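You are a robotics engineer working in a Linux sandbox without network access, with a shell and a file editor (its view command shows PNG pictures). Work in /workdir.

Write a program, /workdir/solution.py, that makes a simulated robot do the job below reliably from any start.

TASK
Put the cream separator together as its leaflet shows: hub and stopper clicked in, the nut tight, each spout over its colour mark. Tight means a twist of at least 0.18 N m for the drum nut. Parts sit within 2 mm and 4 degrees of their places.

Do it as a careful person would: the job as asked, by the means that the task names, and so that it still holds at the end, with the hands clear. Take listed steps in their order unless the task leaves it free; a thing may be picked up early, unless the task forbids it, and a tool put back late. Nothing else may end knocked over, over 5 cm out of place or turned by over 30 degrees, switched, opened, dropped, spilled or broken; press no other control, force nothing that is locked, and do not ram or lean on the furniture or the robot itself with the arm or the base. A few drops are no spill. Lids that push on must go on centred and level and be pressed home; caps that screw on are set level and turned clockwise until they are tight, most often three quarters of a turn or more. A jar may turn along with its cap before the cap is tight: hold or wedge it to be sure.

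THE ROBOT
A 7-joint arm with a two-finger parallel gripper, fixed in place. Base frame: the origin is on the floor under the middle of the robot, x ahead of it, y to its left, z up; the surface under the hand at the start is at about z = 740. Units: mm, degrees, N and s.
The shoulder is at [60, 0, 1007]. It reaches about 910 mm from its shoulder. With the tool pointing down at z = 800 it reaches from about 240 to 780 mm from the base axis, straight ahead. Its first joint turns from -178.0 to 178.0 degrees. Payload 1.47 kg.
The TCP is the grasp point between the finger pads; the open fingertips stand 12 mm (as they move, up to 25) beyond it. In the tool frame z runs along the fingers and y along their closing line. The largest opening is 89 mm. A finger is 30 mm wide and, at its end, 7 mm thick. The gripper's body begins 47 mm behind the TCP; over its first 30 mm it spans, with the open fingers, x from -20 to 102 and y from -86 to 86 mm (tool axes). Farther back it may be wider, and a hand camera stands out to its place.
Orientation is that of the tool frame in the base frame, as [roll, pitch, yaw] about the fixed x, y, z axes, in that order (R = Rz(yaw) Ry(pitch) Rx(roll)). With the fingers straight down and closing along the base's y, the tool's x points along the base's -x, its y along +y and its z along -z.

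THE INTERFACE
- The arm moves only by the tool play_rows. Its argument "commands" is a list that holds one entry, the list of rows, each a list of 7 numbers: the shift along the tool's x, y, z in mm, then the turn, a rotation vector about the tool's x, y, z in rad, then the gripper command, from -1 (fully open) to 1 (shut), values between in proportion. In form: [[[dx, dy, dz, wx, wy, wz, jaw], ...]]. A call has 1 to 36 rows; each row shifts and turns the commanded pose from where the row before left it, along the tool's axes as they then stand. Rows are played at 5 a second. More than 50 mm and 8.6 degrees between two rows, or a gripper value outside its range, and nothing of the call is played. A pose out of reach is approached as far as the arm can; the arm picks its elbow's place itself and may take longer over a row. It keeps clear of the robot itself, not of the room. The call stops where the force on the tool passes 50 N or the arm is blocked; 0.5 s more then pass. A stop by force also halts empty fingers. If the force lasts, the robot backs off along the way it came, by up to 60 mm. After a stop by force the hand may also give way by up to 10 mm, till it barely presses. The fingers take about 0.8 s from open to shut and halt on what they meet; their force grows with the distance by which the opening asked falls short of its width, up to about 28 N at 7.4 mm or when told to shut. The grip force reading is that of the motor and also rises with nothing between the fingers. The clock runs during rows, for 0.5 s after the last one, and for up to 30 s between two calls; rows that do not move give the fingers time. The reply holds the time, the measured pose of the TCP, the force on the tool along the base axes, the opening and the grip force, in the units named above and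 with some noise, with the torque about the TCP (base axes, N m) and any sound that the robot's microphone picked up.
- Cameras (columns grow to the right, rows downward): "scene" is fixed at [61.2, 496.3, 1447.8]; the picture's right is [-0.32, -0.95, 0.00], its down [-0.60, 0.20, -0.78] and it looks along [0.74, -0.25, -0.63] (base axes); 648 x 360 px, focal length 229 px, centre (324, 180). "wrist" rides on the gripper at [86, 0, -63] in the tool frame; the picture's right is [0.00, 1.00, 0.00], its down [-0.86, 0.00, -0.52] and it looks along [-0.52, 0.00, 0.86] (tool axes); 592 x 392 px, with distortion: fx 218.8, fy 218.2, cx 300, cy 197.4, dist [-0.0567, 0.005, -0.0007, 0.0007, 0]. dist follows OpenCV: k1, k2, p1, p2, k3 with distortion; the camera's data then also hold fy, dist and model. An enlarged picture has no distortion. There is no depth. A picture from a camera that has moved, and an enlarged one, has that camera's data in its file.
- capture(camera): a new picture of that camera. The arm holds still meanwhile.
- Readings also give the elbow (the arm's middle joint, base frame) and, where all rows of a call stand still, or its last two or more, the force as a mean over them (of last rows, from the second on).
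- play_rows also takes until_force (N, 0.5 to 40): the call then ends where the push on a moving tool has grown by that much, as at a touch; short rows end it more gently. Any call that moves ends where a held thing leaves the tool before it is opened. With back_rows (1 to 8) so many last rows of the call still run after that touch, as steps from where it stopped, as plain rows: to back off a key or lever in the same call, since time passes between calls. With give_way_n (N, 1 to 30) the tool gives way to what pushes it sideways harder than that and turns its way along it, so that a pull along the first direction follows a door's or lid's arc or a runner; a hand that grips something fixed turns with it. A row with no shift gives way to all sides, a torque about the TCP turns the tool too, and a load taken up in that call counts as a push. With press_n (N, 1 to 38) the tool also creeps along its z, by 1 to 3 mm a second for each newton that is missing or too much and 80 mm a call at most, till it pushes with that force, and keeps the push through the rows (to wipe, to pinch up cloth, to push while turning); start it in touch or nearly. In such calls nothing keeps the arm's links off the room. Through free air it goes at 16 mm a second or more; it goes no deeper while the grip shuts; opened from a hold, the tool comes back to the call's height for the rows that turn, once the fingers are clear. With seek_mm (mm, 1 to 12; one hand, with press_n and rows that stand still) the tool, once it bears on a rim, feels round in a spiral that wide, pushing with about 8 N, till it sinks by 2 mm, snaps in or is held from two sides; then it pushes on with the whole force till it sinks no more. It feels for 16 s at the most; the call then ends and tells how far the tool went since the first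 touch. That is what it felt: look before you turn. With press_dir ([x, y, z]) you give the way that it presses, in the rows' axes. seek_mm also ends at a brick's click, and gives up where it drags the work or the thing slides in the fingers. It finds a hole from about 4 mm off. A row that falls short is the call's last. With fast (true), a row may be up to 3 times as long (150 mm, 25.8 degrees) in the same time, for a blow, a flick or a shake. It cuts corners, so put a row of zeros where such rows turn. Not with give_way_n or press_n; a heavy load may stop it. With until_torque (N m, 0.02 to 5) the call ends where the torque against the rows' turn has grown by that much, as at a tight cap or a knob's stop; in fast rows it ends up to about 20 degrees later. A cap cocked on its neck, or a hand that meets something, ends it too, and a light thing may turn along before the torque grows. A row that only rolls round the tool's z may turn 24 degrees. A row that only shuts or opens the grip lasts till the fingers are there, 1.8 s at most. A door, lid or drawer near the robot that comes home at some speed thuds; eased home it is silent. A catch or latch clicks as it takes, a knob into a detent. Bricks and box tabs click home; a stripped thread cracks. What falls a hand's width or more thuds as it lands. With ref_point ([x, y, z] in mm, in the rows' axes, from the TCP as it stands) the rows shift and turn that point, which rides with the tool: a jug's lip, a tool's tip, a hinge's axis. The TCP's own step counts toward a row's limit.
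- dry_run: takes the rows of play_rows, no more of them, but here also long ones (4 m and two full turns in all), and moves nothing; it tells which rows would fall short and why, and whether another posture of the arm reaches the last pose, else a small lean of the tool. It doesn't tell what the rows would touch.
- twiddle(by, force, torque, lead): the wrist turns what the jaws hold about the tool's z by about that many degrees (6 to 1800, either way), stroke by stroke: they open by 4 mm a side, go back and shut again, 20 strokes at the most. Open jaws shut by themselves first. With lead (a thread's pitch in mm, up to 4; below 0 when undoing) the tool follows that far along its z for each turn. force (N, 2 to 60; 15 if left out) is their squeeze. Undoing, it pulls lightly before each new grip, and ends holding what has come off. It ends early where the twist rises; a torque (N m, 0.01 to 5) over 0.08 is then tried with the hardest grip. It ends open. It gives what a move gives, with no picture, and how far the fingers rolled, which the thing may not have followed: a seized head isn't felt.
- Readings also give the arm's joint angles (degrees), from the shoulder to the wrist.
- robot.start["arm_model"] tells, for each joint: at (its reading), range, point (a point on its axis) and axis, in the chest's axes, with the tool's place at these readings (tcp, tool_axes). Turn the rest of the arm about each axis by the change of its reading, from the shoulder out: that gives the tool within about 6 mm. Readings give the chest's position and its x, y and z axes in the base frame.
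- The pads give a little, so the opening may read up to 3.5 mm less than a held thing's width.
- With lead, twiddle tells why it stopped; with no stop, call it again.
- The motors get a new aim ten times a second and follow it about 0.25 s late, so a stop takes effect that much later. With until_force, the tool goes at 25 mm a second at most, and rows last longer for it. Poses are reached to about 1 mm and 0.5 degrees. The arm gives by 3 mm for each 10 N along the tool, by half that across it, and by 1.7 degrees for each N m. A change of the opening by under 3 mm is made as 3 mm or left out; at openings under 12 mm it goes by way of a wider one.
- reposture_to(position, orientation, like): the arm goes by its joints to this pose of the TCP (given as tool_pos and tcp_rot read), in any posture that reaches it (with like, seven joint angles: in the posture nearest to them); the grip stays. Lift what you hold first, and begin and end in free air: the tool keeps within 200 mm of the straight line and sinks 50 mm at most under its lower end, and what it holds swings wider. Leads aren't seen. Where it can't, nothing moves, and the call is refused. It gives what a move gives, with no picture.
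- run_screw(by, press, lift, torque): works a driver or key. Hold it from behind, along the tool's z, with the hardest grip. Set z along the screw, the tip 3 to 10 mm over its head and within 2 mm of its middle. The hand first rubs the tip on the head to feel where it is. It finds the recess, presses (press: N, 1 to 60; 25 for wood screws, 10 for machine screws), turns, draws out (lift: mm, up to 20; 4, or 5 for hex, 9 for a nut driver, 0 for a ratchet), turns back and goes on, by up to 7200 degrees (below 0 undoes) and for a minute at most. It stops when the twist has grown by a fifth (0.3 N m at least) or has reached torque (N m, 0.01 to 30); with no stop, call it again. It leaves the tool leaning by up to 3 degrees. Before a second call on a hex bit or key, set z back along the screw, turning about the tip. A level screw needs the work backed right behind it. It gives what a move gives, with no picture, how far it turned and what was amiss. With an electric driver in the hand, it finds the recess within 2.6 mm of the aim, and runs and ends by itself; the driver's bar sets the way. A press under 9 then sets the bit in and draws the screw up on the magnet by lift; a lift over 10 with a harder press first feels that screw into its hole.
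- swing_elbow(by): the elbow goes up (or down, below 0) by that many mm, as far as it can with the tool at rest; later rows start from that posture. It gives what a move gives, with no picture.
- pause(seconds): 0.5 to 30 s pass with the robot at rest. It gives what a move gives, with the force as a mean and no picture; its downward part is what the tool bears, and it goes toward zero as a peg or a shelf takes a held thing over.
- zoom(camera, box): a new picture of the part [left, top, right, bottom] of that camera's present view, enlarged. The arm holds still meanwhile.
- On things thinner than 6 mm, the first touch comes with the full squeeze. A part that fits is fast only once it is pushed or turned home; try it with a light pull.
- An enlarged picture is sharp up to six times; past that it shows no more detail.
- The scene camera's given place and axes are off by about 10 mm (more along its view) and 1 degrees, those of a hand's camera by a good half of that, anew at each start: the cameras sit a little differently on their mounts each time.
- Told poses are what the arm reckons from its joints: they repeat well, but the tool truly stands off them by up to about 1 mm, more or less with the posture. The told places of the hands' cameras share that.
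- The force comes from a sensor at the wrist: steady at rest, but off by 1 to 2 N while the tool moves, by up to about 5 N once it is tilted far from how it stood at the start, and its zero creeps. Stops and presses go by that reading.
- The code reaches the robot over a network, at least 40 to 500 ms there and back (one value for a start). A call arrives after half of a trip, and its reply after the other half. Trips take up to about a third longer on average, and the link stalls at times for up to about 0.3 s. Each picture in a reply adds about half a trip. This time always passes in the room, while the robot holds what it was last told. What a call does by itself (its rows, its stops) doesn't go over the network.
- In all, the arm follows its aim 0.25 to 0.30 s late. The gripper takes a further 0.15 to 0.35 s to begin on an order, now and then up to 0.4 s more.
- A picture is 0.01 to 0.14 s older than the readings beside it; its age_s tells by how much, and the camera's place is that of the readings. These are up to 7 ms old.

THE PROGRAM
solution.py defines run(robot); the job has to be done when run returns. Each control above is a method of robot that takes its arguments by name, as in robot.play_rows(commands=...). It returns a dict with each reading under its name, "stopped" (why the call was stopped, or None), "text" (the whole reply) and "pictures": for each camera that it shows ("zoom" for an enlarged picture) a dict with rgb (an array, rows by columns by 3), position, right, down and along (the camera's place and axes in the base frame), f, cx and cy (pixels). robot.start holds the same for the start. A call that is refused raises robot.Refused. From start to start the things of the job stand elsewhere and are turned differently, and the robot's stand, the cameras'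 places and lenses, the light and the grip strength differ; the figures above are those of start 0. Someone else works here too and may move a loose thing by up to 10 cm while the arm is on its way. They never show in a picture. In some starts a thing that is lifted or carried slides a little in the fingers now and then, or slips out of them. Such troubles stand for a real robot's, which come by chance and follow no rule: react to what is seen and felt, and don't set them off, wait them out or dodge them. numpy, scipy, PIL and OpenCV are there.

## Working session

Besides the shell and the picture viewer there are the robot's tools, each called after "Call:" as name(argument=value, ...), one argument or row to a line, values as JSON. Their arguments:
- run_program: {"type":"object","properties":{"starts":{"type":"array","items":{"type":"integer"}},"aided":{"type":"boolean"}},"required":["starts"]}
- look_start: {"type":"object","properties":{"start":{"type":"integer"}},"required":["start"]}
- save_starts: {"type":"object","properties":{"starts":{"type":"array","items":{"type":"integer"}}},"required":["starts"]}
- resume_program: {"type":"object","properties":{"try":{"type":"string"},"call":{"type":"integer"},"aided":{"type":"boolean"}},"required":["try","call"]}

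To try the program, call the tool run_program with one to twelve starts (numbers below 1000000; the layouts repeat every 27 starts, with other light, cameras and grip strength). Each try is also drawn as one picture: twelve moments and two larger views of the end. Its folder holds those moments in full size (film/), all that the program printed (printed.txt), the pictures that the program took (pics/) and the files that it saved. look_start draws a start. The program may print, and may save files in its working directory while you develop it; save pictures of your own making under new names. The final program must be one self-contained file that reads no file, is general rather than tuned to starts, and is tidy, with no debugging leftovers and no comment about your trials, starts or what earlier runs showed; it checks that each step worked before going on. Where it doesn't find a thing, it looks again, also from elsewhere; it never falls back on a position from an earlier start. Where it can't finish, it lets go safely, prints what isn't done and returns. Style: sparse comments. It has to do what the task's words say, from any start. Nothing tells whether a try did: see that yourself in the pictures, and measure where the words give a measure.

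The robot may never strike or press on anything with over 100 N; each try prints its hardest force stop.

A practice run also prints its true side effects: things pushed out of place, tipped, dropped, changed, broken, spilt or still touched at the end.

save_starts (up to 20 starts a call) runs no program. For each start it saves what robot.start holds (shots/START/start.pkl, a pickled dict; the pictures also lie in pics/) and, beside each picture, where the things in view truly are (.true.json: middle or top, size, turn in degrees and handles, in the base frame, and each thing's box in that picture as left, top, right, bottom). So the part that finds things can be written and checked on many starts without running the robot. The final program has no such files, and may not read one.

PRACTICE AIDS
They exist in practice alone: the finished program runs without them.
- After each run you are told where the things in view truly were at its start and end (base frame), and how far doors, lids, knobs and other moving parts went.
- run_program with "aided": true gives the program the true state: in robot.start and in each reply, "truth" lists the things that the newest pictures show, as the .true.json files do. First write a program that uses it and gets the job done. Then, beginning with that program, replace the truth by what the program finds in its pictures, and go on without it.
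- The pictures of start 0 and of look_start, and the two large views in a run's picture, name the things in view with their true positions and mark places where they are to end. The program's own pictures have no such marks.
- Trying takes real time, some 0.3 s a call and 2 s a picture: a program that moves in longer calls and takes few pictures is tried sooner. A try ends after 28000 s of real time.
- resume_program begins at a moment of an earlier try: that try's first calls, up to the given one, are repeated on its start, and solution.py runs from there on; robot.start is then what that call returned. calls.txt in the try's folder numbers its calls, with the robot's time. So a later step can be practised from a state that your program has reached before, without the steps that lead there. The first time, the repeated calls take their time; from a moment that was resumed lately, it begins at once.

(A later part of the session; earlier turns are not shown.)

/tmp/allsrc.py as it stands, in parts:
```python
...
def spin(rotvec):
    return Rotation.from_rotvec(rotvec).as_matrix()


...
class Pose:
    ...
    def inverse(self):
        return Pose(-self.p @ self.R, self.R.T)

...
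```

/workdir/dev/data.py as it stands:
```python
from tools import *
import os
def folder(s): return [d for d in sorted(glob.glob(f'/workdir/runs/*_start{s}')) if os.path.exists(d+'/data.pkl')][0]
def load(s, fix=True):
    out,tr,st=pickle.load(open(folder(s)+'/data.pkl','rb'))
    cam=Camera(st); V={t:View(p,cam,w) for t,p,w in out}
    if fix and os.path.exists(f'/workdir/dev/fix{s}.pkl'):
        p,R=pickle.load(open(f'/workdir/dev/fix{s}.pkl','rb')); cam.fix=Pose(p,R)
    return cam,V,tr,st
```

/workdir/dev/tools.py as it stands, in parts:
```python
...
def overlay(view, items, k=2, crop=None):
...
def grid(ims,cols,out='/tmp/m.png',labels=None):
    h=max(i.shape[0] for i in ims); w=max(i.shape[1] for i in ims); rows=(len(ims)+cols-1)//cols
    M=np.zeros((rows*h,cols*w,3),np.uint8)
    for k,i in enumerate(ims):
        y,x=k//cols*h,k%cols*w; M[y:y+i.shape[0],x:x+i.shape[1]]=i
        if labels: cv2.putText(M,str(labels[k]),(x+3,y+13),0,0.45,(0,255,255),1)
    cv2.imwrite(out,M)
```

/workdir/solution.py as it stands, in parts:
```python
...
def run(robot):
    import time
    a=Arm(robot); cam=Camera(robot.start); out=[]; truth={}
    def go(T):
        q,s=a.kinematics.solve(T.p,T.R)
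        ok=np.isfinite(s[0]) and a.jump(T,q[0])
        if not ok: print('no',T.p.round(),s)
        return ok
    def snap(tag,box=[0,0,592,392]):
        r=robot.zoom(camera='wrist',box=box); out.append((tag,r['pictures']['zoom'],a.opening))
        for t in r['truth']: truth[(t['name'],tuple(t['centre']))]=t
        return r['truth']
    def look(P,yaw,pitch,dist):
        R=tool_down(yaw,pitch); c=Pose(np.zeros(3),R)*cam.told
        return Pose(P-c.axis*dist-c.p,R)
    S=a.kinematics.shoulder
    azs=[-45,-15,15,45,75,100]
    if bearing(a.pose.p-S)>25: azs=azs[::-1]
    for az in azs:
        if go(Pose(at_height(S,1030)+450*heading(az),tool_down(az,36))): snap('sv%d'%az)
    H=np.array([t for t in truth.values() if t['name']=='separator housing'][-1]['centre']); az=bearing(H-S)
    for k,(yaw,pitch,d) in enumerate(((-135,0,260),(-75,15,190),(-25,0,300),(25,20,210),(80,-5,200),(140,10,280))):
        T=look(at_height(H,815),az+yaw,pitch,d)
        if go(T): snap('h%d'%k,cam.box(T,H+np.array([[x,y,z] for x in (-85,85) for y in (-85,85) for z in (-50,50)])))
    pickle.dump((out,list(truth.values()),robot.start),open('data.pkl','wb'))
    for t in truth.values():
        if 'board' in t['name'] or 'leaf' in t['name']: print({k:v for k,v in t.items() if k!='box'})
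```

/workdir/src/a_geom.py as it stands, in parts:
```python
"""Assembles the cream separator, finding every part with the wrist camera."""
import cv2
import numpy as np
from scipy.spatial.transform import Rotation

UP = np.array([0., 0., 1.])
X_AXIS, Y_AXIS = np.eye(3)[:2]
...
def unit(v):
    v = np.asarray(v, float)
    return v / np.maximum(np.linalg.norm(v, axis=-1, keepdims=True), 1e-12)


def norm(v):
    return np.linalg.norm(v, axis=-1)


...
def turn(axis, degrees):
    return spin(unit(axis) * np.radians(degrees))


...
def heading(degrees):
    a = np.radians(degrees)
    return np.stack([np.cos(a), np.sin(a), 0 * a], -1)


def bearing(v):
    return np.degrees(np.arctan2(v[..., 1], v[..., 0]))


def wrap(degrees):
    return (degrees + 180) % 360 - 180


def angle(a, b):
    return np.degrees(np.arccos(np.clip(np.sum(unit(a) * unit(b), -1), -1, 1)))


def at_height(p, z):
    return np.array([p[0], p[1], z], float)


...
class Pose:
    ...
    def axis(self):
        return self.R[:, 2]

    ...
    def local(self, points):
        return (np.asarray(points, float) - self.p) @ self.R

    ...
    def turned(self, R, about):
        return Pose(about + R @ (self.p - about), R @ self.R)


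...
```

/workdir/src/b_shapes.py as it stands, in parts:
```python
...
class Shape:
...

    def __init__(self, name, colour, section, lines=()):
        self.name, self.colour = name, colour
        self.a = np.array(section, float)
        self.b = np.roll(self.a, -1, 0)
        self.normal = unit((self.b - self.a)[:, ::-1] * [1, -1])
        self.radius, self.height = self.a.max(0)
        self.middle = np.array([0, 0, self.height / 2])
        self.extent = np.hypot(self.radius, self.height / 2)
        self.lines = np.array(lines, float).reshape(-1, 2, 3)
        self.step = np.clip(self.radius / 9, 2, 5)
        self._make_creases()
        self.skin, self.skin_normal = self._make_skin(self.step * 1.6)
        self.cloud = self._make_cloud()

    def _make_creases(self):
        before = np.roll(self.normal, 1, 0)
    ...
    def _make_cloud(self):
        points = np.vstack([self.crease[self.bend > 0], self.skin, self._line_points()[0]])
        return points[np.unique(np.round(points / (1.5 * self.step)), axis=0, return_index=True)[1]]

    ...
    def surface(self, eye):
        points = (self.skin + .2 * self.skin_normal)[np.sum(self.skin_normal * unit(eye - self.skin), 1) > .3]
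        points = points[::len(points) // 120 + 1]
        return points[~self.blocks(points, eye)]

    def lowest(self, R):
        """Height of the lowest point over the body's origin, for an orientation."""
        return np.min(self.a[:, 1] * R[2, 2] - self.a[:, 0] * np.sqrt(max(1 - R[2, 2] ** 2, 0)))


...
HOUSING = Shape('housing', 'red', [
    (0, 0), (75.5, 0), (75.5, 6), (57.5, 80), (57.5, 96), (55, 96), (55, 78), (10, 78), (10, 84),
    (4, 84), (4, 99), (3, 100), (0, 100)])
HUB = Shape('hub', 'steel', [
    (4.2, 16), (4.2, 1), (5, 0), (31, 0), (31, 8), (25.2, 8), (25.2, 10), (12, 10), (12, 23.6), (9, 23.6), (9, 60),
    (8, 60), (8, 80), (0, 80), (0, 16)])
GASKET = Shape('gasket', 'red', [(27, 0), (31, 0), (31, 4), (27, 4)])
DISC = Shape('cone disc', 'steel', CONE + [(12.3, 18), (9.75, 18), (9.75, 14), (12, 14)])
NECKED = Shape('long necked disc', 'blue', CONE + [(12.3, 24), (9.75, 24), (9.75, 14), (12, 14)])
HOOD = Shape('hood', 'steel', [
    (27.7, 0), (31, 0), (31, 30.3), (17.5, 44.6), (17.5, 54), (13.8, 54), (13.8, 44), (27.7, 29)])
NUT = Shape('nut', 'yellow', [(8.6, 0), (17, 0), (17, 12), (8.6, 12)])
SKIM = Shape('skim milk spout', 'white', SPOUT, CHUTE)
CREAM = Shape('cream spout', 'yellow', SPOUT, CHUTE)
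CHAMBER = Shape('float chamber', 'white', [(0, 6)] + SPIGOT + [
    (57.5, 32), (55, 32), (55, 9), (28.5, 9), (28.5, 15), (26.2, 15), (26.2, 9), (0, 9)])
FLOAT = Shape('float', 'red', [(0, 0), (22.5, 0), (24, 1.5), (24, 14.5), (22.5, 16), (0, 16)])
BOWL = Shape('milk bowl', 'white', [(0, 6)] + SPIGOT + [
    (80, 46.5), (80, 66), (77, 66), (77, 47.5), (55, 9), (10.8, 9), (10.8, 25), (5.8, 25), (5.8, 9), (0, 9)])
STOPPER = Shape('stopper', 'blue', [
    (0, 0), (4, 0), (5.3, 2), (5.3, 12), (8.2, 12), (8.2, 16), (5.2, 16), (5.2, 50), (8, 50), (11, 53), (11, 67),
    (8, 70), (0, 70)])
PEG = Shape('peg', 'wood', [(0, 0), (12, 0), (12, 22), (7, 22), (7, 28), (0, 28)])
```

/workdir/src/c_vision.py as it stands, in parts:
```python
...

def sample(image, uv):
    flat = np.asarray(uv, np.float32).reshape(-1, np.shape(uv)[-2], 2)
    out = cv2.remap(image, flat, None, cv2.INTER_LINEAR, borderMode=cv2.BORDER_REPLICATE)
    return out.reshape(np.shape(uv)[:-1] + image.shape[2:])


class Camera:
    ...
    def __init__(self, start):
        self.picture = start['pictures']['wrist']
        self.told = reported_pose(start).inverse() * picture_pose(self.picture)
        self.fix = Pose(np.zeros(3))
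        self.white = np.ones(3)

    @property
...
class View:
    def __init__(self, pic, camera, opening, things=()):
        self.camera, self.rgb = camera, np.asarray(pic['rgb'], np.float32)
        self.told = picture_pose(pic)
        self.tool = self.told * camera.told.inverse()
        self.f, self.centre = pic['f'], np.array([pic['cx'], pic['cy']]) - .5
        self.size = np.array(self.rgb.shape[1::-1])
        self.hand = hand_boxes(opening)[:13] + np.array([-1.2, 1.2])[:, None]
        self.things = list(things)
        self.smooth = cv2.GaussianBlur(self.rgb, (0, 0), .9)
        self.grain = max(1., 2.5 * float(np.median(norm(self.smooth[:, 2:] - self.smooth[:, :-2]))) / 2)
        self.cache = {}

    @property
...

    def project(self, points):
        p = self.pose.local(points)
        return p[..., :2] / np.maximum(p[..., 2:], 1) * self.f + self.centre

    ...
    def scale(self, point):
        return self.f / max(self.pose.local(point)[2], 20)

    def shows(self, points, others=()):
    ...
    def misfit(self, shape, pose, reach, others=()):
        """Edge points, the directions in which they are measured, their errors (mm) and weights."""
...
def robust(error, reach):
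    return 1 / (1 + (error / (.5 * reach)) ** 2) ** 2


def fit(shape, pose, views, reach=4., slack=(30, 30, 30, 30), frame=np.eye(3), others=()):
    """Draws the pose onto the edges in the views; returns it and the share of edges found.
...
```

View /tmp/m.png

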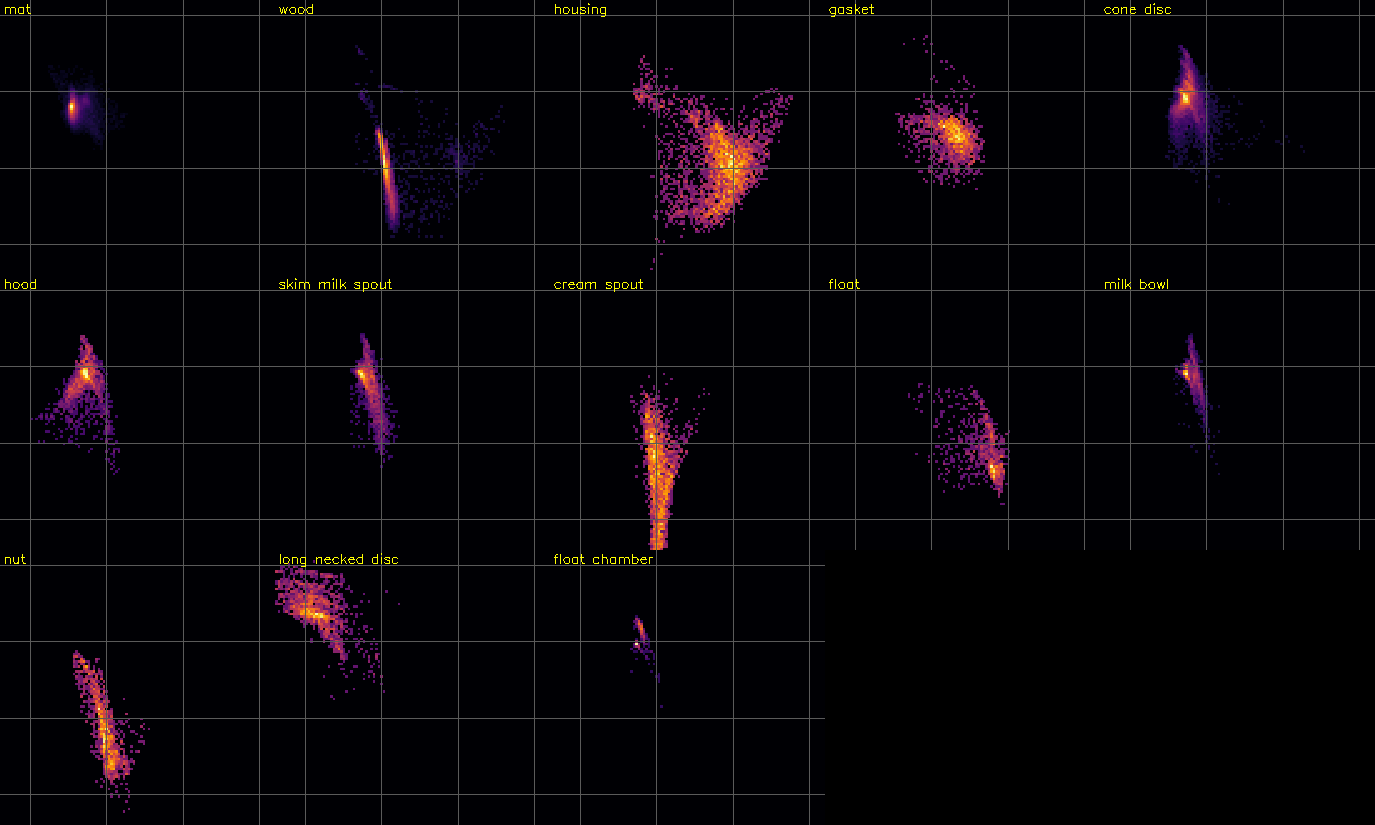

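```bash
cd /workdir && python3 - <<'E'
s=open('src/b_shapes.py').read()
s=s.replace('''    def __init__(self, name, colour, section, lines=()):
        self.name, self.colour = name, colour
''','''    def __init__(self, name, colour, section, lines=(), rests=(0,)):
        self.name, self.colour, self.rests = name, colour, rests
''')
s=s.replace('''        self.cloud = self._make_cloud()
''','''        self.cloud = self._make_cloud()
        self.sketches = None
''')
s=s.replace('''    def lowest(self, R):''','''    def sketch(self, degrees):
        """A few edge points, their directions and surface points, as seen that far off the axis."""
        if self.sketches is None:
            rows = []
            for a in np.radians(np.arange(3, 180, 6)):
                eye = self.middle + 350 * np.array([np.sin(a), 0, np.cos(a)])
                (p, t, w), skin = self.edges(eye), self.surface(eye)
                w = np.cumsum(w * (norm(p[:, :2]) < self.radius + .1) * norm(np.cross(t, unit(eye - p))))
                pick = np.searchsorted(w, (np.arange(44) + .5) / 44 * w[-1])
                spread = np.linspace(0, len(skin) - 1, 16).astype(int)
                rows.append(np.vstack([p[pick], p[pick] + .5 * t[pick], skin[spread]]) - self.middle)
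            self.sketches = np.float32(rows)
        return self.sketches[np.minimum(degrees // 6, 29).astype(int)]

    def lowest(self, R):''')
s=s.replace("(8, 60), (8, 80), (0, 80), (0, 16)])","(8, 60), (8, 80), (0, 80), (0, 16)], rests=(0, 108))")
s=s.replace("(8, 70), (0, 70)])","(8, 70), (0, 70)], rests=(0, 90))")
s=s.replace("'steel'","'grey'").replace("'white'","'grey'").replace("'wood'","'yellow'")
open('src/b_shapes.py','w').write(s)

s=open('src/c_vision.py').read()
s=s.replace("        self.white = np.ones(3)\n","        self.cast = np.array([-.12, -.33])\n")
s=s.replace('''        self.cache = {}
''','')
s=s.replace('''    def project(self, points):''','''    @cached_property
    def clear(self):
        """Where the gripper does not hide the scene."""
        mask = np.ones(self.rgb.shape[:2], np.float32)
        for box in self.hand:
            corners = self.tool(np.stack(np.meshgrid(*box.T), -1).reshape(-1, 3))
            corners = corners[self.pose.local(corners)[:, 2] > 5]
            if len(corners) > 2:
                cv2.fillConvexPoly(mask, cv2.convexHull(np.int32(self.project(corners))), 0)
        return cv2.copyMakeBorder(cv2.erode(mask, np.ones((5, 5)))[2:-2, 2:-2], 2, 2, 2, 2, cv2.BORDER_CONSTANT)

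    @cached_property
    def chroma(self):
        return np.log((self.smooth[..., ::2] + 6) / (self.smooth[..., 1:2] + 6))

    @cached_property
    def colours(self):
        """How much each pixel is of each colour, taking the green boards as the reference."""
        a, b = np.moveaxis(self.chroma - self.camera.cast, -1, 0)
        red, blue = ramp(a + .2 * b, .45, .62), ramp(b - a, .35, .65)
        warm = ramp(-b, .25, .5) * (1 - red)
        green = ramp(-a - .1 * b, -.14, -.07) * (1 - blue) * (1 - warm)
        grey = (1 - red) * (1 - blue) * (1 - warm) * (1 - green)
        yellow = warm * (1 - .7 * ramp(a + .2 * b, .24, .34))
        return dict(zip(('red', 'blue', 'green', 'grey', 'yellow', 'warm'),
                        np.float32([red, blue, green, grey, yellow, warm]) * self.clear))

    def directions(self, blur):
        """The picture's edges as vectors of twice their angle, spread over some pixels."""
        if blur not in self.spread:
            gy, gx = np.gradient(self.smooth, axis=(0, 1))
            xx, xy, yy = (np.sum(g, -1) for g in (gx * gx, gx * gy, gy * gy))
            field = np.dstack([yy - xx, -2 * xy]) / (xx + yy + (3 * self.grain) ** 2)[..., None]
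            self.spread[blur] = np.dstack([cv2.GaussianBlur(field * self.clear[..., None], (0, 0), blur), self.clear])
        return self.spread[blur]

    def likeness(self, shape, axis, middles):
        """For many places at once: the edges and the colour that agree with the shape, and the share in view."""
        camera = self.pose
        ray = camera.p - middles
        side = unit(np.cross(axis, ray))
        frames = np.stack([np.cross(side, axis), side, np.broadcast_to(axis, side.shape)], 1) @ camera.R
        q = shape.sketch(angle(ray, axis)) @ np.float32(frames) + np.float32(camera.local(middles))[:, None]
        uv = q[..., :2] / np.maximum(q[..., 2:], 1) * np.float32(self.f) + np.float32(self.centre)
        x, y = np.moveaxis(uv[:, 44:88] - uv[:, :44], -1, 0)
        found = sample(self.directions(max(1, round(2 * np.median(self.f / norm(ray))))), uv[:, :44])
        edges = (found[..., 0] * (x * x - y * y) + found[..., 1] * 2 * x * y) / (x * x + y * y + 1e-9)
        seen = found[..., 2].mean(1)
        return np.array([edges.mean(1), sample(self.colours[shape.colour], uv[:, 88:]).mean(1), seen]) * (seen > .4)

    def tint(self, shape, pose, others=()):
        """The colour's agreement at each visible spot of the shape's surface."""
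        p = pose(shape.surface(pose.local(self.pose.p)))
        p = p[self.shows(p, others)]
        return sample(self.colours[shape.colour], self.project(p))[:] if len(p) else np.zeros(0)

    def project(self, points):''')
s=s.replace('''        self.grain = max(''','''        self.spread = {}
        self.grain = max(''')
s=s.replace('''def sample(image, uv):''','''def ramp(x, low, high):
    return np.clip((x - low) / (high - low), 0, 1)


def sample(image, uv):''')
open('src/c_vision.py','w').write(s)
s=open('src/a_geom.py').read()
s=s.replace("import cv2\n","from functools import cached_property\n\nimport cv2\n").replace("from scipy.spatial.transform","from scipy.optimize import least_squares\nfrom scipy.spatial import cKDTree\nfrom scipy.spatial.transform")
open('src/a_geom.py','w').write(s)
E
cat > src/c2_detect.py <<'E'
E
rm src/c2_detect.py
cat > src/d_detect.py <<'E'


# ---------------------------------------------------------------- finding things

class Thing:
    def __init__(self, shape, pose, score=0.):
        self.shape, self.pose, self.score = shape, pose, score

    @property
    def middle(self):
        return self.pose(self.shape.middle)

    @property
    def cloud(self):
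        return self.pose(self.shape.cloud)

    def __iter__(self):
        return iter((self.shape, self.pose))

    def overlaps(self, other):
        """Whether the two would take up the same room, or one would be a detail of the other."""
        small, big = sorted((self, other), key=lambda t: t.shape.extent)
        if norm(small.middle - big.middle) > small.shape.extent + big.shape.extent:
            return False
        if {small.shape, big.shape} in ({GASKET, DISC}, {GASKET, NECKED}) or small.shape is PEG:
            return False
        p = big.pose.local(small.cloud)
        outer = np.array([big.shape.a[big.shape.a[:, 1] >= z - 1, 0].max(initial=0) for z in range(int(big.shape.height) + 1)])
        level = np.clip(p[:, 2], 0, big.shape.height).astype(int)
        inside = (norm(p[:, :2]) < outer[level] - 1) & (p[:, 2] > -6) & (p[:, 2] < big.shape.height + 6)
        return inside.mean() > .2


def floor_grid(centre, reach, step=4.):
    x = np.arange(-reach, reach + step, step)
    return np.stack([*np.meshgrid(x, x), np.zeros((len(x), len(x)))], -1) + centre


def coloured_spots(shape, views, grid):
    """The places of a level grid around which the shape's colour shows."""
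    step = norm(grid[0, 1] - grid[0, 0])
    uvs = [v.project(grid + UP * min(shape.height / 2, shape.radius)) for v in views]
    colour = sum(sample(v.colours[shape.colour], uv) for v, uv in zip(views, uvs))
    seen = sum(sample(v.clear, uv) for v, uv in zip(views, uvs))
    size = (int(shape.extent / step) * 2 + 1,) * 2
    return cv2.blur(colour, size) > (.06 if shape is GASKET else .14) * cv2.blur(seen, size) + .02


def guesses(shape, views, grid, wanted, rests, count):
    """The likeliest rough poses of a shape that rests at about the grid's level."""
    spots = grid[wanted & coloured_spots(shape, views, grid)]
    rows = []
    for tilt in rests if len(spots) else ():
        for yaw in range(0, 360, 15) if tilt % 180 else (0,):
            R = turn(UP, yaw) @ turn(Y_AXIS, tilt)
            for lift in (-4, 6) if len(views) > 1 and not tilt % 180 else (0,):
                middles = spots + UP * (lift + shape.middle @ R[2] - shape.lowest(R))
                total = np.zeros((3, len(spots)))
                for view in views:
                    near = (sample(view.clear, view.project(middles)[:, None])[:, 0] > 0) | (shape.radius > 40)
                    near &= norm(middles - view.pose.p) < 600
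                    if near.any():
                        total[:, near] += view.likeness(shape, R[:, 2], middles[near])
                score = np.maximum(total[0], 0) * (total[1] + .1 * total[2]) / (total[2] + .3) ** 2
                rows += [(score[i], middles[i], R) for i in np.argsort(-score)[:40 * count]]
    found = []
    for score, middle, R in sorted(rows, key=lambda row: -row[0]):
        if all(norm(middle - t.middle) > .5 * shape.extent or angle(R[:, 2], t.pose.axis) > 50 for t in found):
            found.append(Thing(shape, Pose(middle - R @ shape.middle, R), score))
            if len(found) == count or score < .3 * found[0].score:
                break
    return found


def aim_chute(thing, views):
    """Turns a spout about its axis to where its chute shows."""
    def evidence(pose):
        rows = [v.misfit(thing.shape, pose, 2.) for v in views]
        return sum(np.sum((w * c * robust(e, 3))[norm(pose.local(p)[:, :2]) > 60]) for p, _, e, w, c in rows)
    thing.pose = max((thing.pose * Pose(np.zeros(3), turn(UP, a)) for a in range(0, 360, 4)), key=evidence)


def judge(thing, views, others=(), reach=4., slack=(30, 30, 30, 30), frame=np.eye(3)):
    """A copy of the thing, fitted to the views and scored by edges and colour."""
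    pose, share = fit(thing.shape, thing.pose, views, reach, slack, frame, others)
    tint = np.concatenate([v.tint(thing.shape, pose, others) for v in views])
    return Thing(thing.shape, pose, share * ramp(tint.sum() / (len(tint) + 1), -.15, .55))


def settle(thing, views, others=(), slack=(15, 15, 6, 25)):
    """Fits from several tilts, as things may lean on the edge of a board."""
    tries = [thing.pose] + [thing.pose.turned(turn(heading(a), 16), thing.middle) for a in range(0, 360, 72)]
    best = max((judge(Thing(thing.shape, pose), views, others, 4., slack) for pose in tries), key=lambda t: t.score)
    if len(thing.shape.lines):
        aim_chute(best, views)
    return judge(best, views, others, 2., slack)


def views_of(thing, views, most=3):
    """The views that show most of a thing."""
    worth = [v.shows(thing.cloud[::9]).mean() * v.scale(thing.middle) * (norm(v.pose.p - thing.middle) < 650) for v in views]
    return [views[i] for i in np.argsort(worth)[::-1][:most] if worth[i] > .35 * max(worth)]


def detect(shapes, views, grid, wanted=True, known=(), rests=None):
    """Finds the shapes (one entry for each thing sought) among the known things."""
    candidates = []
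    for shape in dict.fromkeys(shapes):
        for guess in guesses(shape, views, grid, wanted, rests or shape.rests, 2 * shapes.count(shape) + 2):
            good = views_of(guess, views)
            if good and not any(guess.overlaps(t) for t in known):
                candidates.append(settle(guess, good, known))
    found, left = [], list(shapes)
    for thing in sorted(candidates, key=lambda t: -t.score * t.shape.extent ** .3):
        if thing.shape in left and thing.score > .15 and not any(thing.overlaps(t) for t in (*known, *found)):
            found.append(thing)
            left.remove(thing.shape)
    return found


def balance(camera, views):
    """Takes the colour cast from the boards, the only large green things."""
    chroma = np.vstack([v.chroma[(v.clear > 0) & (v.smooth[..., 1] > 25)] for v in views])
    green = chroma[(chroma[:, 0] < -.03) & (chroma[:, 1] < -.12) & (chroma[:, 1] > -1)]
    if len(green) > 500:
        camera.cast = np.float32(np.median(green, 0))
E
git mv 2>/dev/null; mv src/d_arm.py src/f_arm.py
cat >> dev/data.py <<'E'
N={'separator housing':HOUSING,'rubber gasket':GASKET,'cone disc':DISC,'long necked disc':NECKED,'drum hood':HOOD,'skim milk spout':SKIM,'cream spout':CREAM,'float chamber':CHAMBER,'hollow float':FLOAT,'milk bowl':BOWL,'drum nut':NUT,'drum hub':HUB,'milk stopper':STOPPER}
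ALL=[HOUSING,HUB,GASKET]+[DISC]*5+[NECKED,HOOD,NUT,SKIM,CREAM,CHAMBER,FLOAT,BOWL,STOPPER]
def tmid(t):
    c=np.array(t['centre'])
    return c-27.5*heading(t['yaw']-90) if N.get(t['name']) in(SKIM,CREAM) else c
def compare(found,tr):
    out=[]
    for t in tr:
        if t['name'] not in N: continue
        sh=N[t['name']]; c=[f for f in found if f.shape is sh]
        if not c: out.append('%s:MISSING'%sh.name[:6]); continue
        f=min(c,key=lambda f:norm(f.middle-tmid(t))); d=norm(f.middle-tmid(t)); dt=abs(f.pose.tilt-t['tilt'])
        dy=abs(wrap(bearing(f.pose.R[:,0])-t['yaw']+90)) if len(sh.lines) else 0
        if d>4.5 or dt>8 or dy>4: out.append('%s:d%.0f t%.0f/%.0f y%.0f s%.2f'%(sh.name[:6],d,f.pose.tilt,t['tilt'],dy,f.score))
    return out
E
cat > /tmp/t.py <<'E'
import sys; sys.path.insert(0,'/workdir/dev')
from data import *
for s in map(int,sys.argv[1:]):
    cam,V,tr,st=load(s); sv=[v for t,v in V.items() if t[0]=='s']
    g=[t for t in tr if t['name']=='rubber gasket'][0]; h=[t for t in tr if t['name']=='separator housing'][0]
    F=Pose(at_height(h['centre'],746),turn(UP,g['yaw'])); balance(cam,sv); t0=time.time()
    grid_=floor_grid(F.p,640); L=F.local(grid_); want=(abs(L[...,0])<560)&(L[...,1]>-220)&(L[...,1]<300)
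    found=detect(ALL,sv,grid_,want)
    print(s,cam.cast.round(2),'%.0fs'%(time.time()-t0),compare(found,tr),' '.join('%.2f'%f.score for f in sorted(found,key=lambda f:ALL.index(f.shape))),flush=True)
E
export OMP_NUM_THREADS=1 OPENBLAS_NUM_THREADS=1; (python3 /tmp/t.py 0 1 2 3 > /tmp/o1 2>&1 &  python3 /tmp/t.py 4 7 11 13 > /tmp/o2 2>&1; wait); cat /tmp/o1 /tmp/o2
```

```text
0 [-0.1  -0.34] 32s ['gasket:d3 t21/0 y0 s0.53', 'cone d:d10 t12/0 y0 s0.44', 'cone d:d10 t6/0 y0 s0.35', 'cone d:d4 t10/0 y0 s0.41', 'cone d:d2 t10/0 y0 s0.47', 'cone d:d10 t1/0 y0 s0.44', 'skim m:d5 t2/0 y2 s0.68', 'cream :d6 t1/0 y1 s0.59', 'float :d5 t11/8 y0 s0.53', 'float:d7 t19/0 y0 s0.66', 'hub:d7 t101/100 y0 s0.36', 'nut:d8 t22/0 y0 s0.57'] 0.42 0.36 0.53 0.47 0.44 0.44 0.41 0.35 0.43 0.34 0.57 0.68 0.59 0.53 0.66 0.57 0.46
1 [-0.11 -0.37] 30s ['gasket:d6 t6/0 y0 s0.52', 'cone d:d6 t29/16 y0 s0.36', 'cone d:d3 t14/0 y0 s0.32', 'cone d:d8 t13/0 y0 s0.42', 'cone d:d5 t10/0 y0 s0.45', 'cone d:d6 t27/16 y0 s0.39', 'long n:d8 t22/20 y0 s0.60', 'hood:d8 t9/0 y0 s0.33', 'skim m:d2 t8/0 y129 s0.64', 'float :d5 t14/8 y0 s0.55', 'float:d8 t24/20 y0 s0.53', 'hub:d166 t120/100 y0 s0.39', 'nut:d6 t19/23 y0 s0.49'] 0.46 0.39 0.52 0.45 0.42 0.39 0.36 0.32 0.60 0.33 0.49 0.64 0.66 0.55 0.53 0.59 0.41
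Traceback (most recent call last):
  File "/tmp/t.py", line 8, in <module>
    found=detect(ALL,sv,grid_,want)
  File "/tmp/allsrc.py", line 612, in detect
    for guess in guesses(shape, views, grid, wanted, rests or shape.rests, 2 * shapes.count(shape) + 2):
                 ~~~~~~~^^^^^^^^^^^^^^^^^^^^^^^^^^^^^^^^^^^^^^^^^^^^^^^^^^^^^^^^^^^^^^^^^^^^^^^^^^^^^^^
  File "/tmp/allsrc.py", line 563, in guesses
    near = (sample(view.clear, view.project(middles)[:, None])[:, 0] > 0) | (shape.radius > 40)
            ~~~~~~^^^^^^^^^^^^^^^^^^^^^^^^^^^^^^^^^^^^^^^^^^^^
  File "/tmp/allsrc.py", line 298, in sample
    out = cv2.remap(image, flat, None, cv2.INTER_LINEAR, borderMode=cv2.BORDER_REPLICATE)
cv2.error: OpenCV(4.12.0) /io/opencv/modules/imgproc/src/imgwarp.cpp:1713: error: (-215:Assertion failed) dst.cols < SHRT_MAX && dst.rows < SHRT_MAX && src.cols < SHRT_MAX && src.rows < SHRT_MAX in function 'remap'

4 [-0.12 -0.59] 35s ['gasket:d5 t5/0 y0 s0.43', 'cone d:d5 t9/16 y0 s0.47', 'cone d:d7 t13/0 y0 s0.47', 'cone d:d11 t2/0 y0 s0.38', 'cone d:d7 t10/0 y0 s0.40', 'cone d:d7 t9/15 y0 s0.43', 'hood:d5 t6/0 y0 s0.49', 'hub:d345 t108/108 y0 s0.37', 'nut:d574 t15/34 y0 s0.27'] 0.46 0.37 0.43 0.47 0.47 0.43 0.40 0.38 0.39 0.49 0.27 0.68 0.63 0.66 0.56 0.67 0.49
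7 [-0.09 -0.57] 33s ['gasket:d3 t10/0 y0 s0.47', 'cone d:d7 t8/0 y0 s0.53', 'cone d:d3 t10/0 y0 s0.63', 'cone d:d2 t10/0 y0 s0.59', 'cone d:d17 t3/0 y0 s0.46', 'long n:d2 t9/0 y0 s0.56', 'nut:d5 t27/20 y0 s0.43'] 0.46 0.53 0.47 0.63 0.59 0.54 0.53 0.46 0.56 0.57 0.43 0.74 0.66 0.66 0.54 0.69 0.41
11 [-0.13 -0.55] 32s ['gasket:d6 t11/0 y0 s0.48', 'cone d:d6 t21/0 y0 s0.52', 'cone d:d4 t10/0 y0 s0.52', 'cone d:d5 t17/15 y0 s0.53', 'hood:d5 t2/0 y0 s0.38', 'float :d7 t15/7 y0 s0.60', 'float:d5 t21/16 y0 s0.58', 'nut:d7 t12/23 y0 s0.47'] 0.50 0.42 0.48 0.53 0.52 0.52 0.52 0.49 0.41 0.38 0.47 0.66 0.67 0.60 0.58 0.65 0.39
13 [-0.09 -0.37] 29s ['gasket:d3 t14/0 y0 s0.52', 'cone d:d6 t7/0 y0 s0.48', 'cone d:d7 t8/0 y0 s0.46', 'cone d:d115 t7/0 y0 s0.48', 'long n:d3 t10/0 y0 s0.44', 'hood:d139 t26/18 y0 s0.33', 'float :d8 t14/9 y0 s0.50', 'nut:d6 t15/0 y0 s0.55', 'stoppe:d5 t105/98 y0 s0.40'] 0.50 0.40 0.52 0.52 0.52 0.50 0.48 0.46 0.44 0.33 0.55 0.72 0.60 0.50 0.58 0.64 0.40
```

```bash
cd /workdir && cat > /tmp/t.py <<'E'
import sys; sys.path.insert(0,'/workdir/dev')
from data import *
cam,V,tr,st=load(0)
items=[(N[t['name']],Pose(tmid(t)-N[t['name']].middle)) for t in tr if t['name'] in N and t['tilt']<2]
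ims=[overlay(V[t],items,2)[60:700] for t in ('sv15','sv45')]
grid(ims,2)
out,_,_=pickle.load(open(folder(0)+'/data.pkl','rb'))
for t,p,w in out[::3]: print(t,{k:v for k,v in p.items() if k!='rgb'})
E
python3 /tmp/t.py
```

```text
sv-45 {'position': array([ 401.5, -342.4, 1131.7]), 'right': array([-0.7071, -0.7072, -0.0028]), 'down': array([-0.7046,  0.7048, -0.0815]), 'along': array([ 0.0596, -0.0556, -0.9966]), 'f': 187.3, 'cx': 300.5, 'cy': 196.6, 'age_s': 0.051}
sv45 {'position': array([ 403.3,  340.7, 1131.8]), 'right': array([ 0.7057, -0.7085, -0.0026]), 'down': array([-0.7061, -0.703 , -0.0855]), 'along': array([ 0.0588,  0.0622, -0.9963]), 'f': 187.3, 'cx': 300.5, 'cy': 196.6, 'age_s': 0.048}
h0 {'position': array([ 410.9,  -79.2, 1037.2]), 'right': array([-7.429e-01,  6.694e-01,  5.000e-04]), 'down': array([0.5733, 0.6357, 0.5169]), 'along': array([ 0.3457,  0.3844, -0.856 ]), 'f': 410.4, 'cx': 299.6, 'cy': 228.8, 'age_s': 0.048}
h3 {'position': array([ 536.6,   41.2, 1021.3]), 'right': array([ 4.709e-01, -8.822e-01,  5.000e-04]), 'down': array([-0.8662, -0.4622,  0.1898]), 'along': array([-0.1672, -0.0899, -0.9818]), 'f': 304.3, 'cx': 288.5, 'cy': 210.3, 'age_s': 0.04}
```

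View /tmp/m.png

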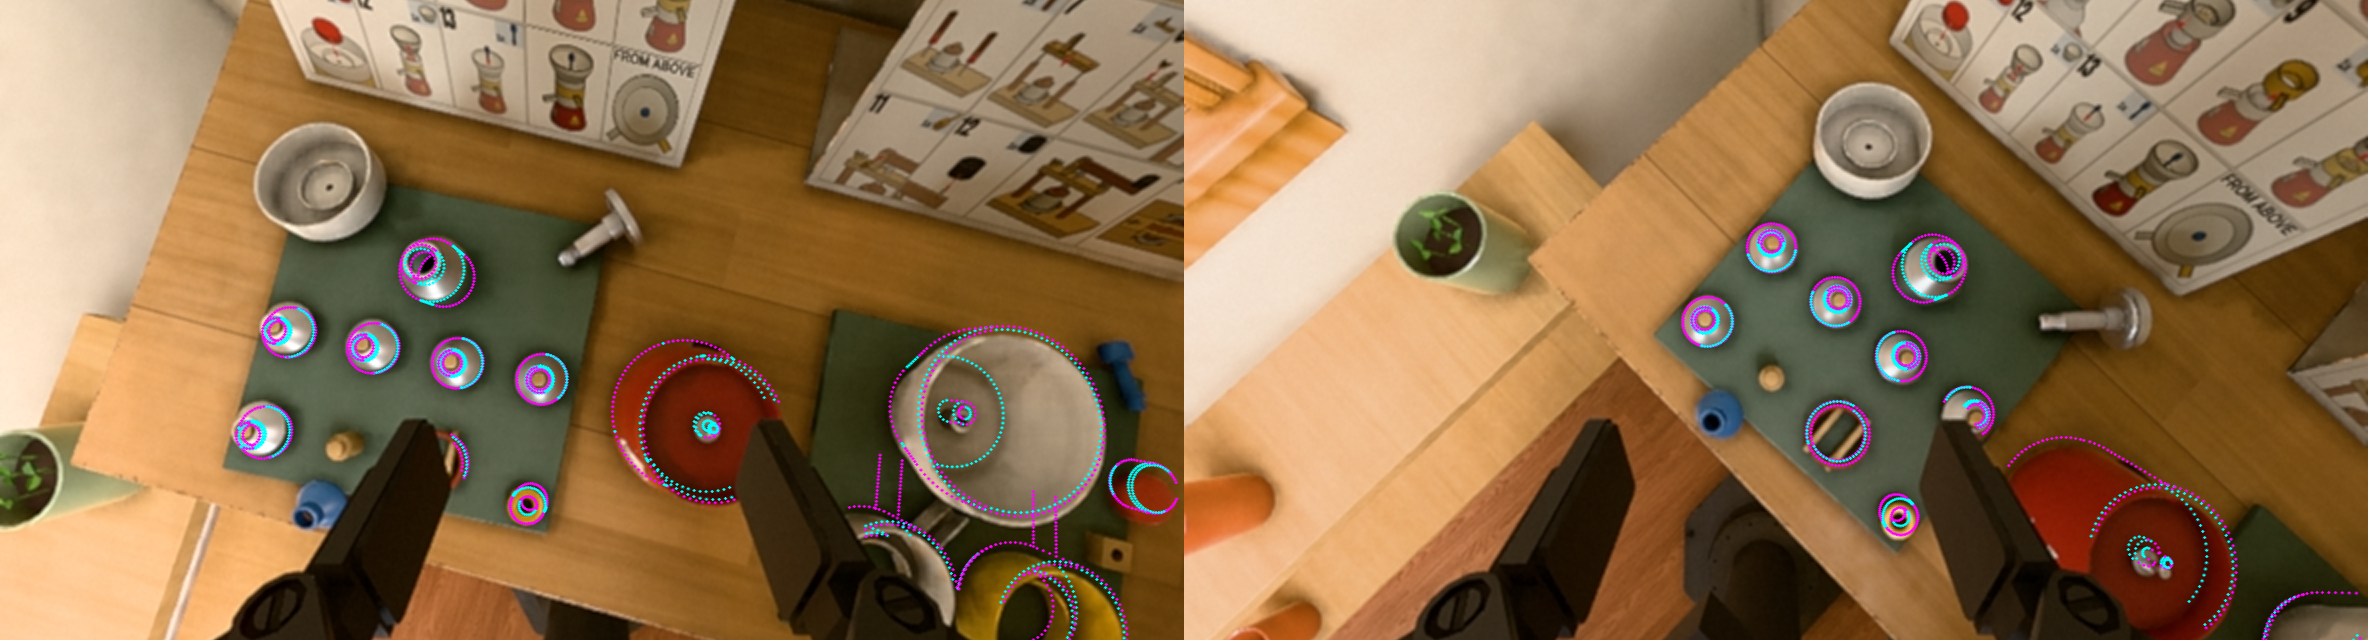

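```bash
cd /workdir && python3 - <<'E'
s=open('src/c_vision.py').read()
s=s.replace('''    flat = np.asarray(uv, np.float32).reshape(-1, np.shape(uv)[-2], 2)
    out = cv2.remap(image, flat, None, cv2.INTER_LINEAR, borderMode=cv2.BORDER_REPLICATE)
    return out.reshape(np.shape(uv)[:-1] + image.shape[2:])''','''    count = np.size(uv) // 2
    flat = np.zeros((count // 256 + 1, 256, 2), np.float32)
    flat.reshape(-1, 2)[:count] = np.reshape(uv, (-1, 2))
    out = cv2.remap(image, flat, None, cv2.INTER_LINEAR, borderMode=cv2.BORDER_REPLICATE)
    return out.reshape(-1, *image.shape[2:])[:count].reshape(np.shape(uv)[:-1] + image.shape[2:])''')
s=s.replace("return sample(self.colours[shape.colour], self.project(p))[:] if len(p) else np.zeros(0)","return sample(self.colours[shape.colour], self.project(p))")
open('src/c_vision.py','w').write(s)
s=open('src/d_detect.py').read()
s=s.replace("view.project(middles)[:, None])[:, 0] > 0","view.project(middles)) > 0")
open('src/d_detect.py','w').write(s)
E
cat > /tmp/t.py <<'E'
import sys; sys.path.insert(0,'/workdir/dev')
from data import *
acc={}
for s in range(15):
    cam,V,tr,st=load(s,False)
    H=np.array([t for t in tr if t['name']=='separator housing'][-1]['centre'])
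    hv=[v for t,v in V.items() if v.shows(Pose(at_height(H,740))(HOUSING.cloud)).mean()>.75]; obs=[]; sc=[]
    for v in hv:
        best=max((fit(HOUSING,Pose(at_height(H,740)+v.pose.R@d),[v],6,(20,20,20,1)) for d in ([0,0,0],[6,0,0],[-6,0,0],[0,6,0],[0,-6,0],[0,0,10],[0,0,-10])),key=lambda x:x[1])
        obs.append(v.pose.inverse()*best[0]); sc.append(best[1])
    def res(x):
        F=Pose(x[:3],spin(x[3:6]/200)); r=[]
        for v,o in zip(hv,obs):
            C=v.told*F; m=o([0,0,90]); d=C.local(x[6:]+UP*90)-m; u=unit(m)
            r+=list((d-.75*u*(u@d))*min(1,v.f/m[2]))
        return np.r_[r,x[:6]*.04,(x[8]-740)*.4]
    x=least_squares(res,np.r_[np.zeros(6),H[:2],740],loss='soft_l1',f_scale=.4).x
    cam.fix=Pose(x[:3],spin(x[3:6]/200)); pickle.dump((cam.fix.p,cam.fix.R),open(f'/workdir/dev/fix{s}.pkl','wb'))
    sv=[v for t,v in V.items() if t[0]=='s']; balance(cam,sv)
    g=[t for t in tr if t['name']=='rubber gasket'][0]
    G_=floor_grid(at_height(H,750),640,3.)
    uv=[v.project(G_) for v in sv]
    green=sum(sample(v.colours['green'],u) for v,u in zip(sv,uv)); seen=sum(sample(v.clear,u) for v,u in zip(sv,uv))
    m=cv2.morphologyEx(np.uint8(green>.45*seen+.1),cv2.MORPH_OPEN,np.ones((4,4)))
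    n,lab,stt,_=cv2.connectedComponentsWithStats(cv2.morphologyEx(m,cv2.MORPH_CLOSE,np.ones((11,11))))
    txt=''
    F=Pose(at_height(g['centre'],750),turn(UP,g['yaw']))
    for k in np.argsort(-stt[1:,4])[:3]+1:
        (cx,cy),(w,h),a=cv2.minAreaRect(np.float32(F.local(G_[lab==k])[:,:2]))
        if a>45: a-=90; w,h=h,w
        txt+=' | %d c(%.0f,%.0f) %.0fx%.0f %.1f'%(stt[k,4],cx,cy,w,h,a)
    print(s,len(hv),np.degrees(x[3:6]/200).round(1),'rms %.2f'%np.sqrt(np.mean(res(x)[:3*len(hv)]**2)),txt)
    acc[s]=m*255
grid([cv2.resize(a,None,fx=.7,fy=.7) for a in acc.values()],5)
E
python3 /tmp/t.py
```

```text
0 7 [-0.2  0.6 -0.5] rms 0.23  | 8835 c(-45,112) 325x315 0.3 | 341 c(407,60) 69x51 -4.0 | 113 c(388,203) 30x45 -4.0
1 7 [0.1 0.2 0.2] rms 0.21  | 9041 c(-45,113) 325x313 -0.4 | 6285 c(520,101) 321x306 2.0 | 226 c(581,-0) 51x51 2.0
2 7 [-0.6 -0.  -0.3] rms 0.16  | 9361 c(-46,110) 325x314 0.2 | 4273 c(519,109) 321x312 4.0 | 265 c(585,10) 48x51 4.0
3 10 [-0.2 -0.2  0.1] rms 0.35  | 8244 c(-41,115) 322x311 -0.5 | 1206 c(468,145) 205x69 17.4
4 10 [-0.2  0.2  0.3] rms 0.40  | 8099 c(-43,112) 325x310 0.2
5 8 [-0.1 -0.1 -0.1] rms 0.32  | 9148 c(-42,113) 325x315 0.4 | 941 c(488,104) 148x74 3.6 | 113 c(-440,-118) 24x42 42.0
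6 10 [ 0.  -0.8 -0.2] rms 1.64  | 9330 c(-46,113) 325x325 -0.1
7 10 [-0.  -0.  -0.5] rms 0.44  | 8661 c(-41,113) 326x314 0.4 | 5596 c(516,127) 324x310 3.8 | 159 c(419,56) 39x36 -42.0
8 10 [0.7 0.1 0.1] rms 0.28  | 8810 c(-43,114) 324x313 0.5 | 374 c(501,114) 132x47 12.2 | 16 c(630,156) 9x9 40.0
9 10 [0.1 0.4 0.3] rms 0.31  | 9592 c(-41,113) 325x314 0.0 | 416 c(383,99) 91x68 -40.8 | 24 c(420,1) 15x9 45.0
10 7 [-0.   0.5 -0.4] rms 0.23  | 7576 c(-46,111) 325x315 0.3 | 321 c(414,95) 36x112 10.8 | 173 c(79,257) 72x24 -2.5
11 7 [-0.   0.1  0.5] rms 0.21  | 9391 c(-45,114) 324x315 0.0 | 3298 c(503,218) 326x166 -3.7 | 145 c(460,8) 51x27 0.0
12 9 [-0.   0.1  0.3] rms 0.49  | 9212 c(-45,110) 321x315 0.0 | 7683 c(528,113) 324x311 -3.6 | 232 c(641,-35) 72x30 0.0
13 10 [ 0.2 -0.1 -0.1] rms 0.45  | 9065 c(-42,114) 324x314 -0.0 | 2186 c(615,153) 178x225 -16.4 | 1809 c(416,45) 118x276 27.4
14 7 [-0.1  0.4  0.3] rms 0.22  | 9528 c(-40,113) 325x314 0.0 | 4994 c(528,115) 293x314 0.0 | 1436 c(401,163) 110x212 1.5Traceback (most recent call last):
  File "/tmp/t.py", line 34, in <module>
    grid([cv2.resize(a,None,fx=.7,fy=.7) for a in acc.values()],5)
    ~~~~^^^^^^^^^^^^^^^^^^^^^^^^^^^^^^^^^^^^^^^^^^^^^^^^^^^^^^^^^^
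  File "/workdir/dev/tools.py", line 27, in grid
    y,x=k//cols*h,k%cols*w; M[y:y+i.shape[0],x:x+i.shape[1]]=i
                            ~^^^^^^^^^^^^^^^^^^^^^^^^^^^^^^^
ValueError: could not broadcast input array from shape (300,300) into shape (300,300,3)
```

View /tmp/m.png

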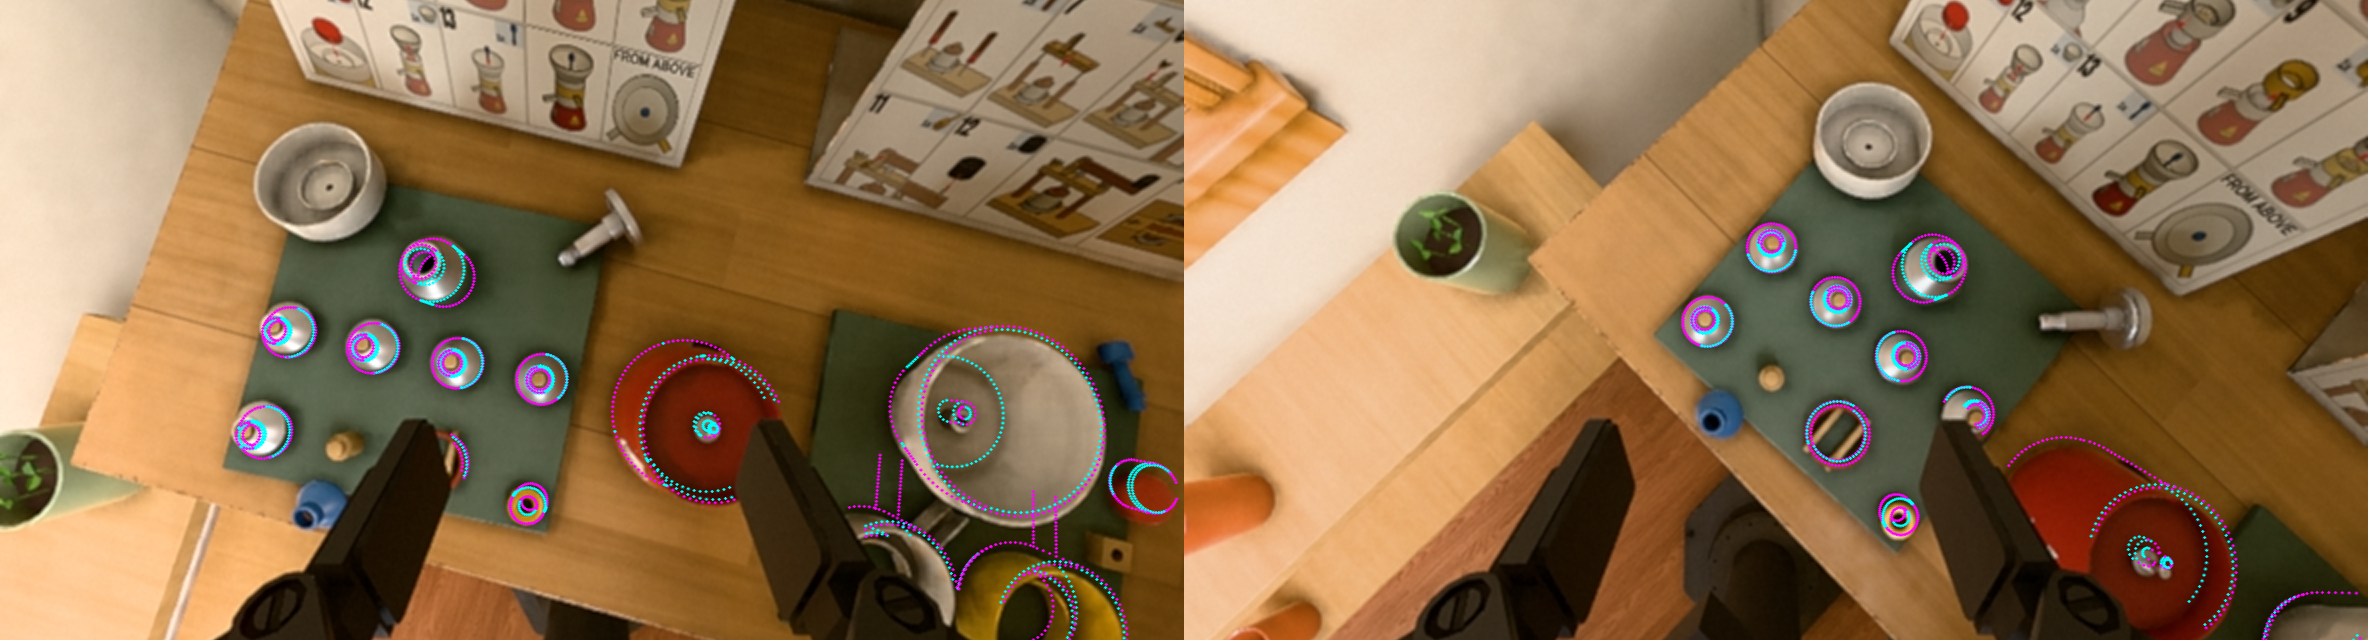

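```bash
cd /workdir && cat > /tmp/t.py <<'E'
import sys; sys.path.insert(0,'/workdir/dev')
from data import *
ims=[]
for s in (0,4,6,8,10,13):
    cam,V,tr,st=load(s); sv=[v for t,v in V.items() if t[0]=='s']
    h=[t for t in tr if t['name']=='separator housing'][0]; c=[t for t in tr if t['name']=='milk bowl'][0]
    v=min(sv,key=lambda v:norm(v.pose.p-(np.array(h['centre'])+c['centre'])/2))
    a,b=np.moveaxis(v.chroma,-1,0); u=a+.2*b
    f=lambda x,lo,hi: cv2.applyColorMap(np.uint8(ramp(x,lo,hi)*255),cv2.COLORMAP_TURBO)
    ims+=[np.uint8(v.rgb[...,::-1])[40:340],f(u,-.4,.4)[40:340],f(b,-1.8,.2)[40:340]]
grid([cv2.resize(i,None,fx=.8,fy=.8) for i in ims],3)
E
python3 /tmp/t.py
```

```text
(no output)
```

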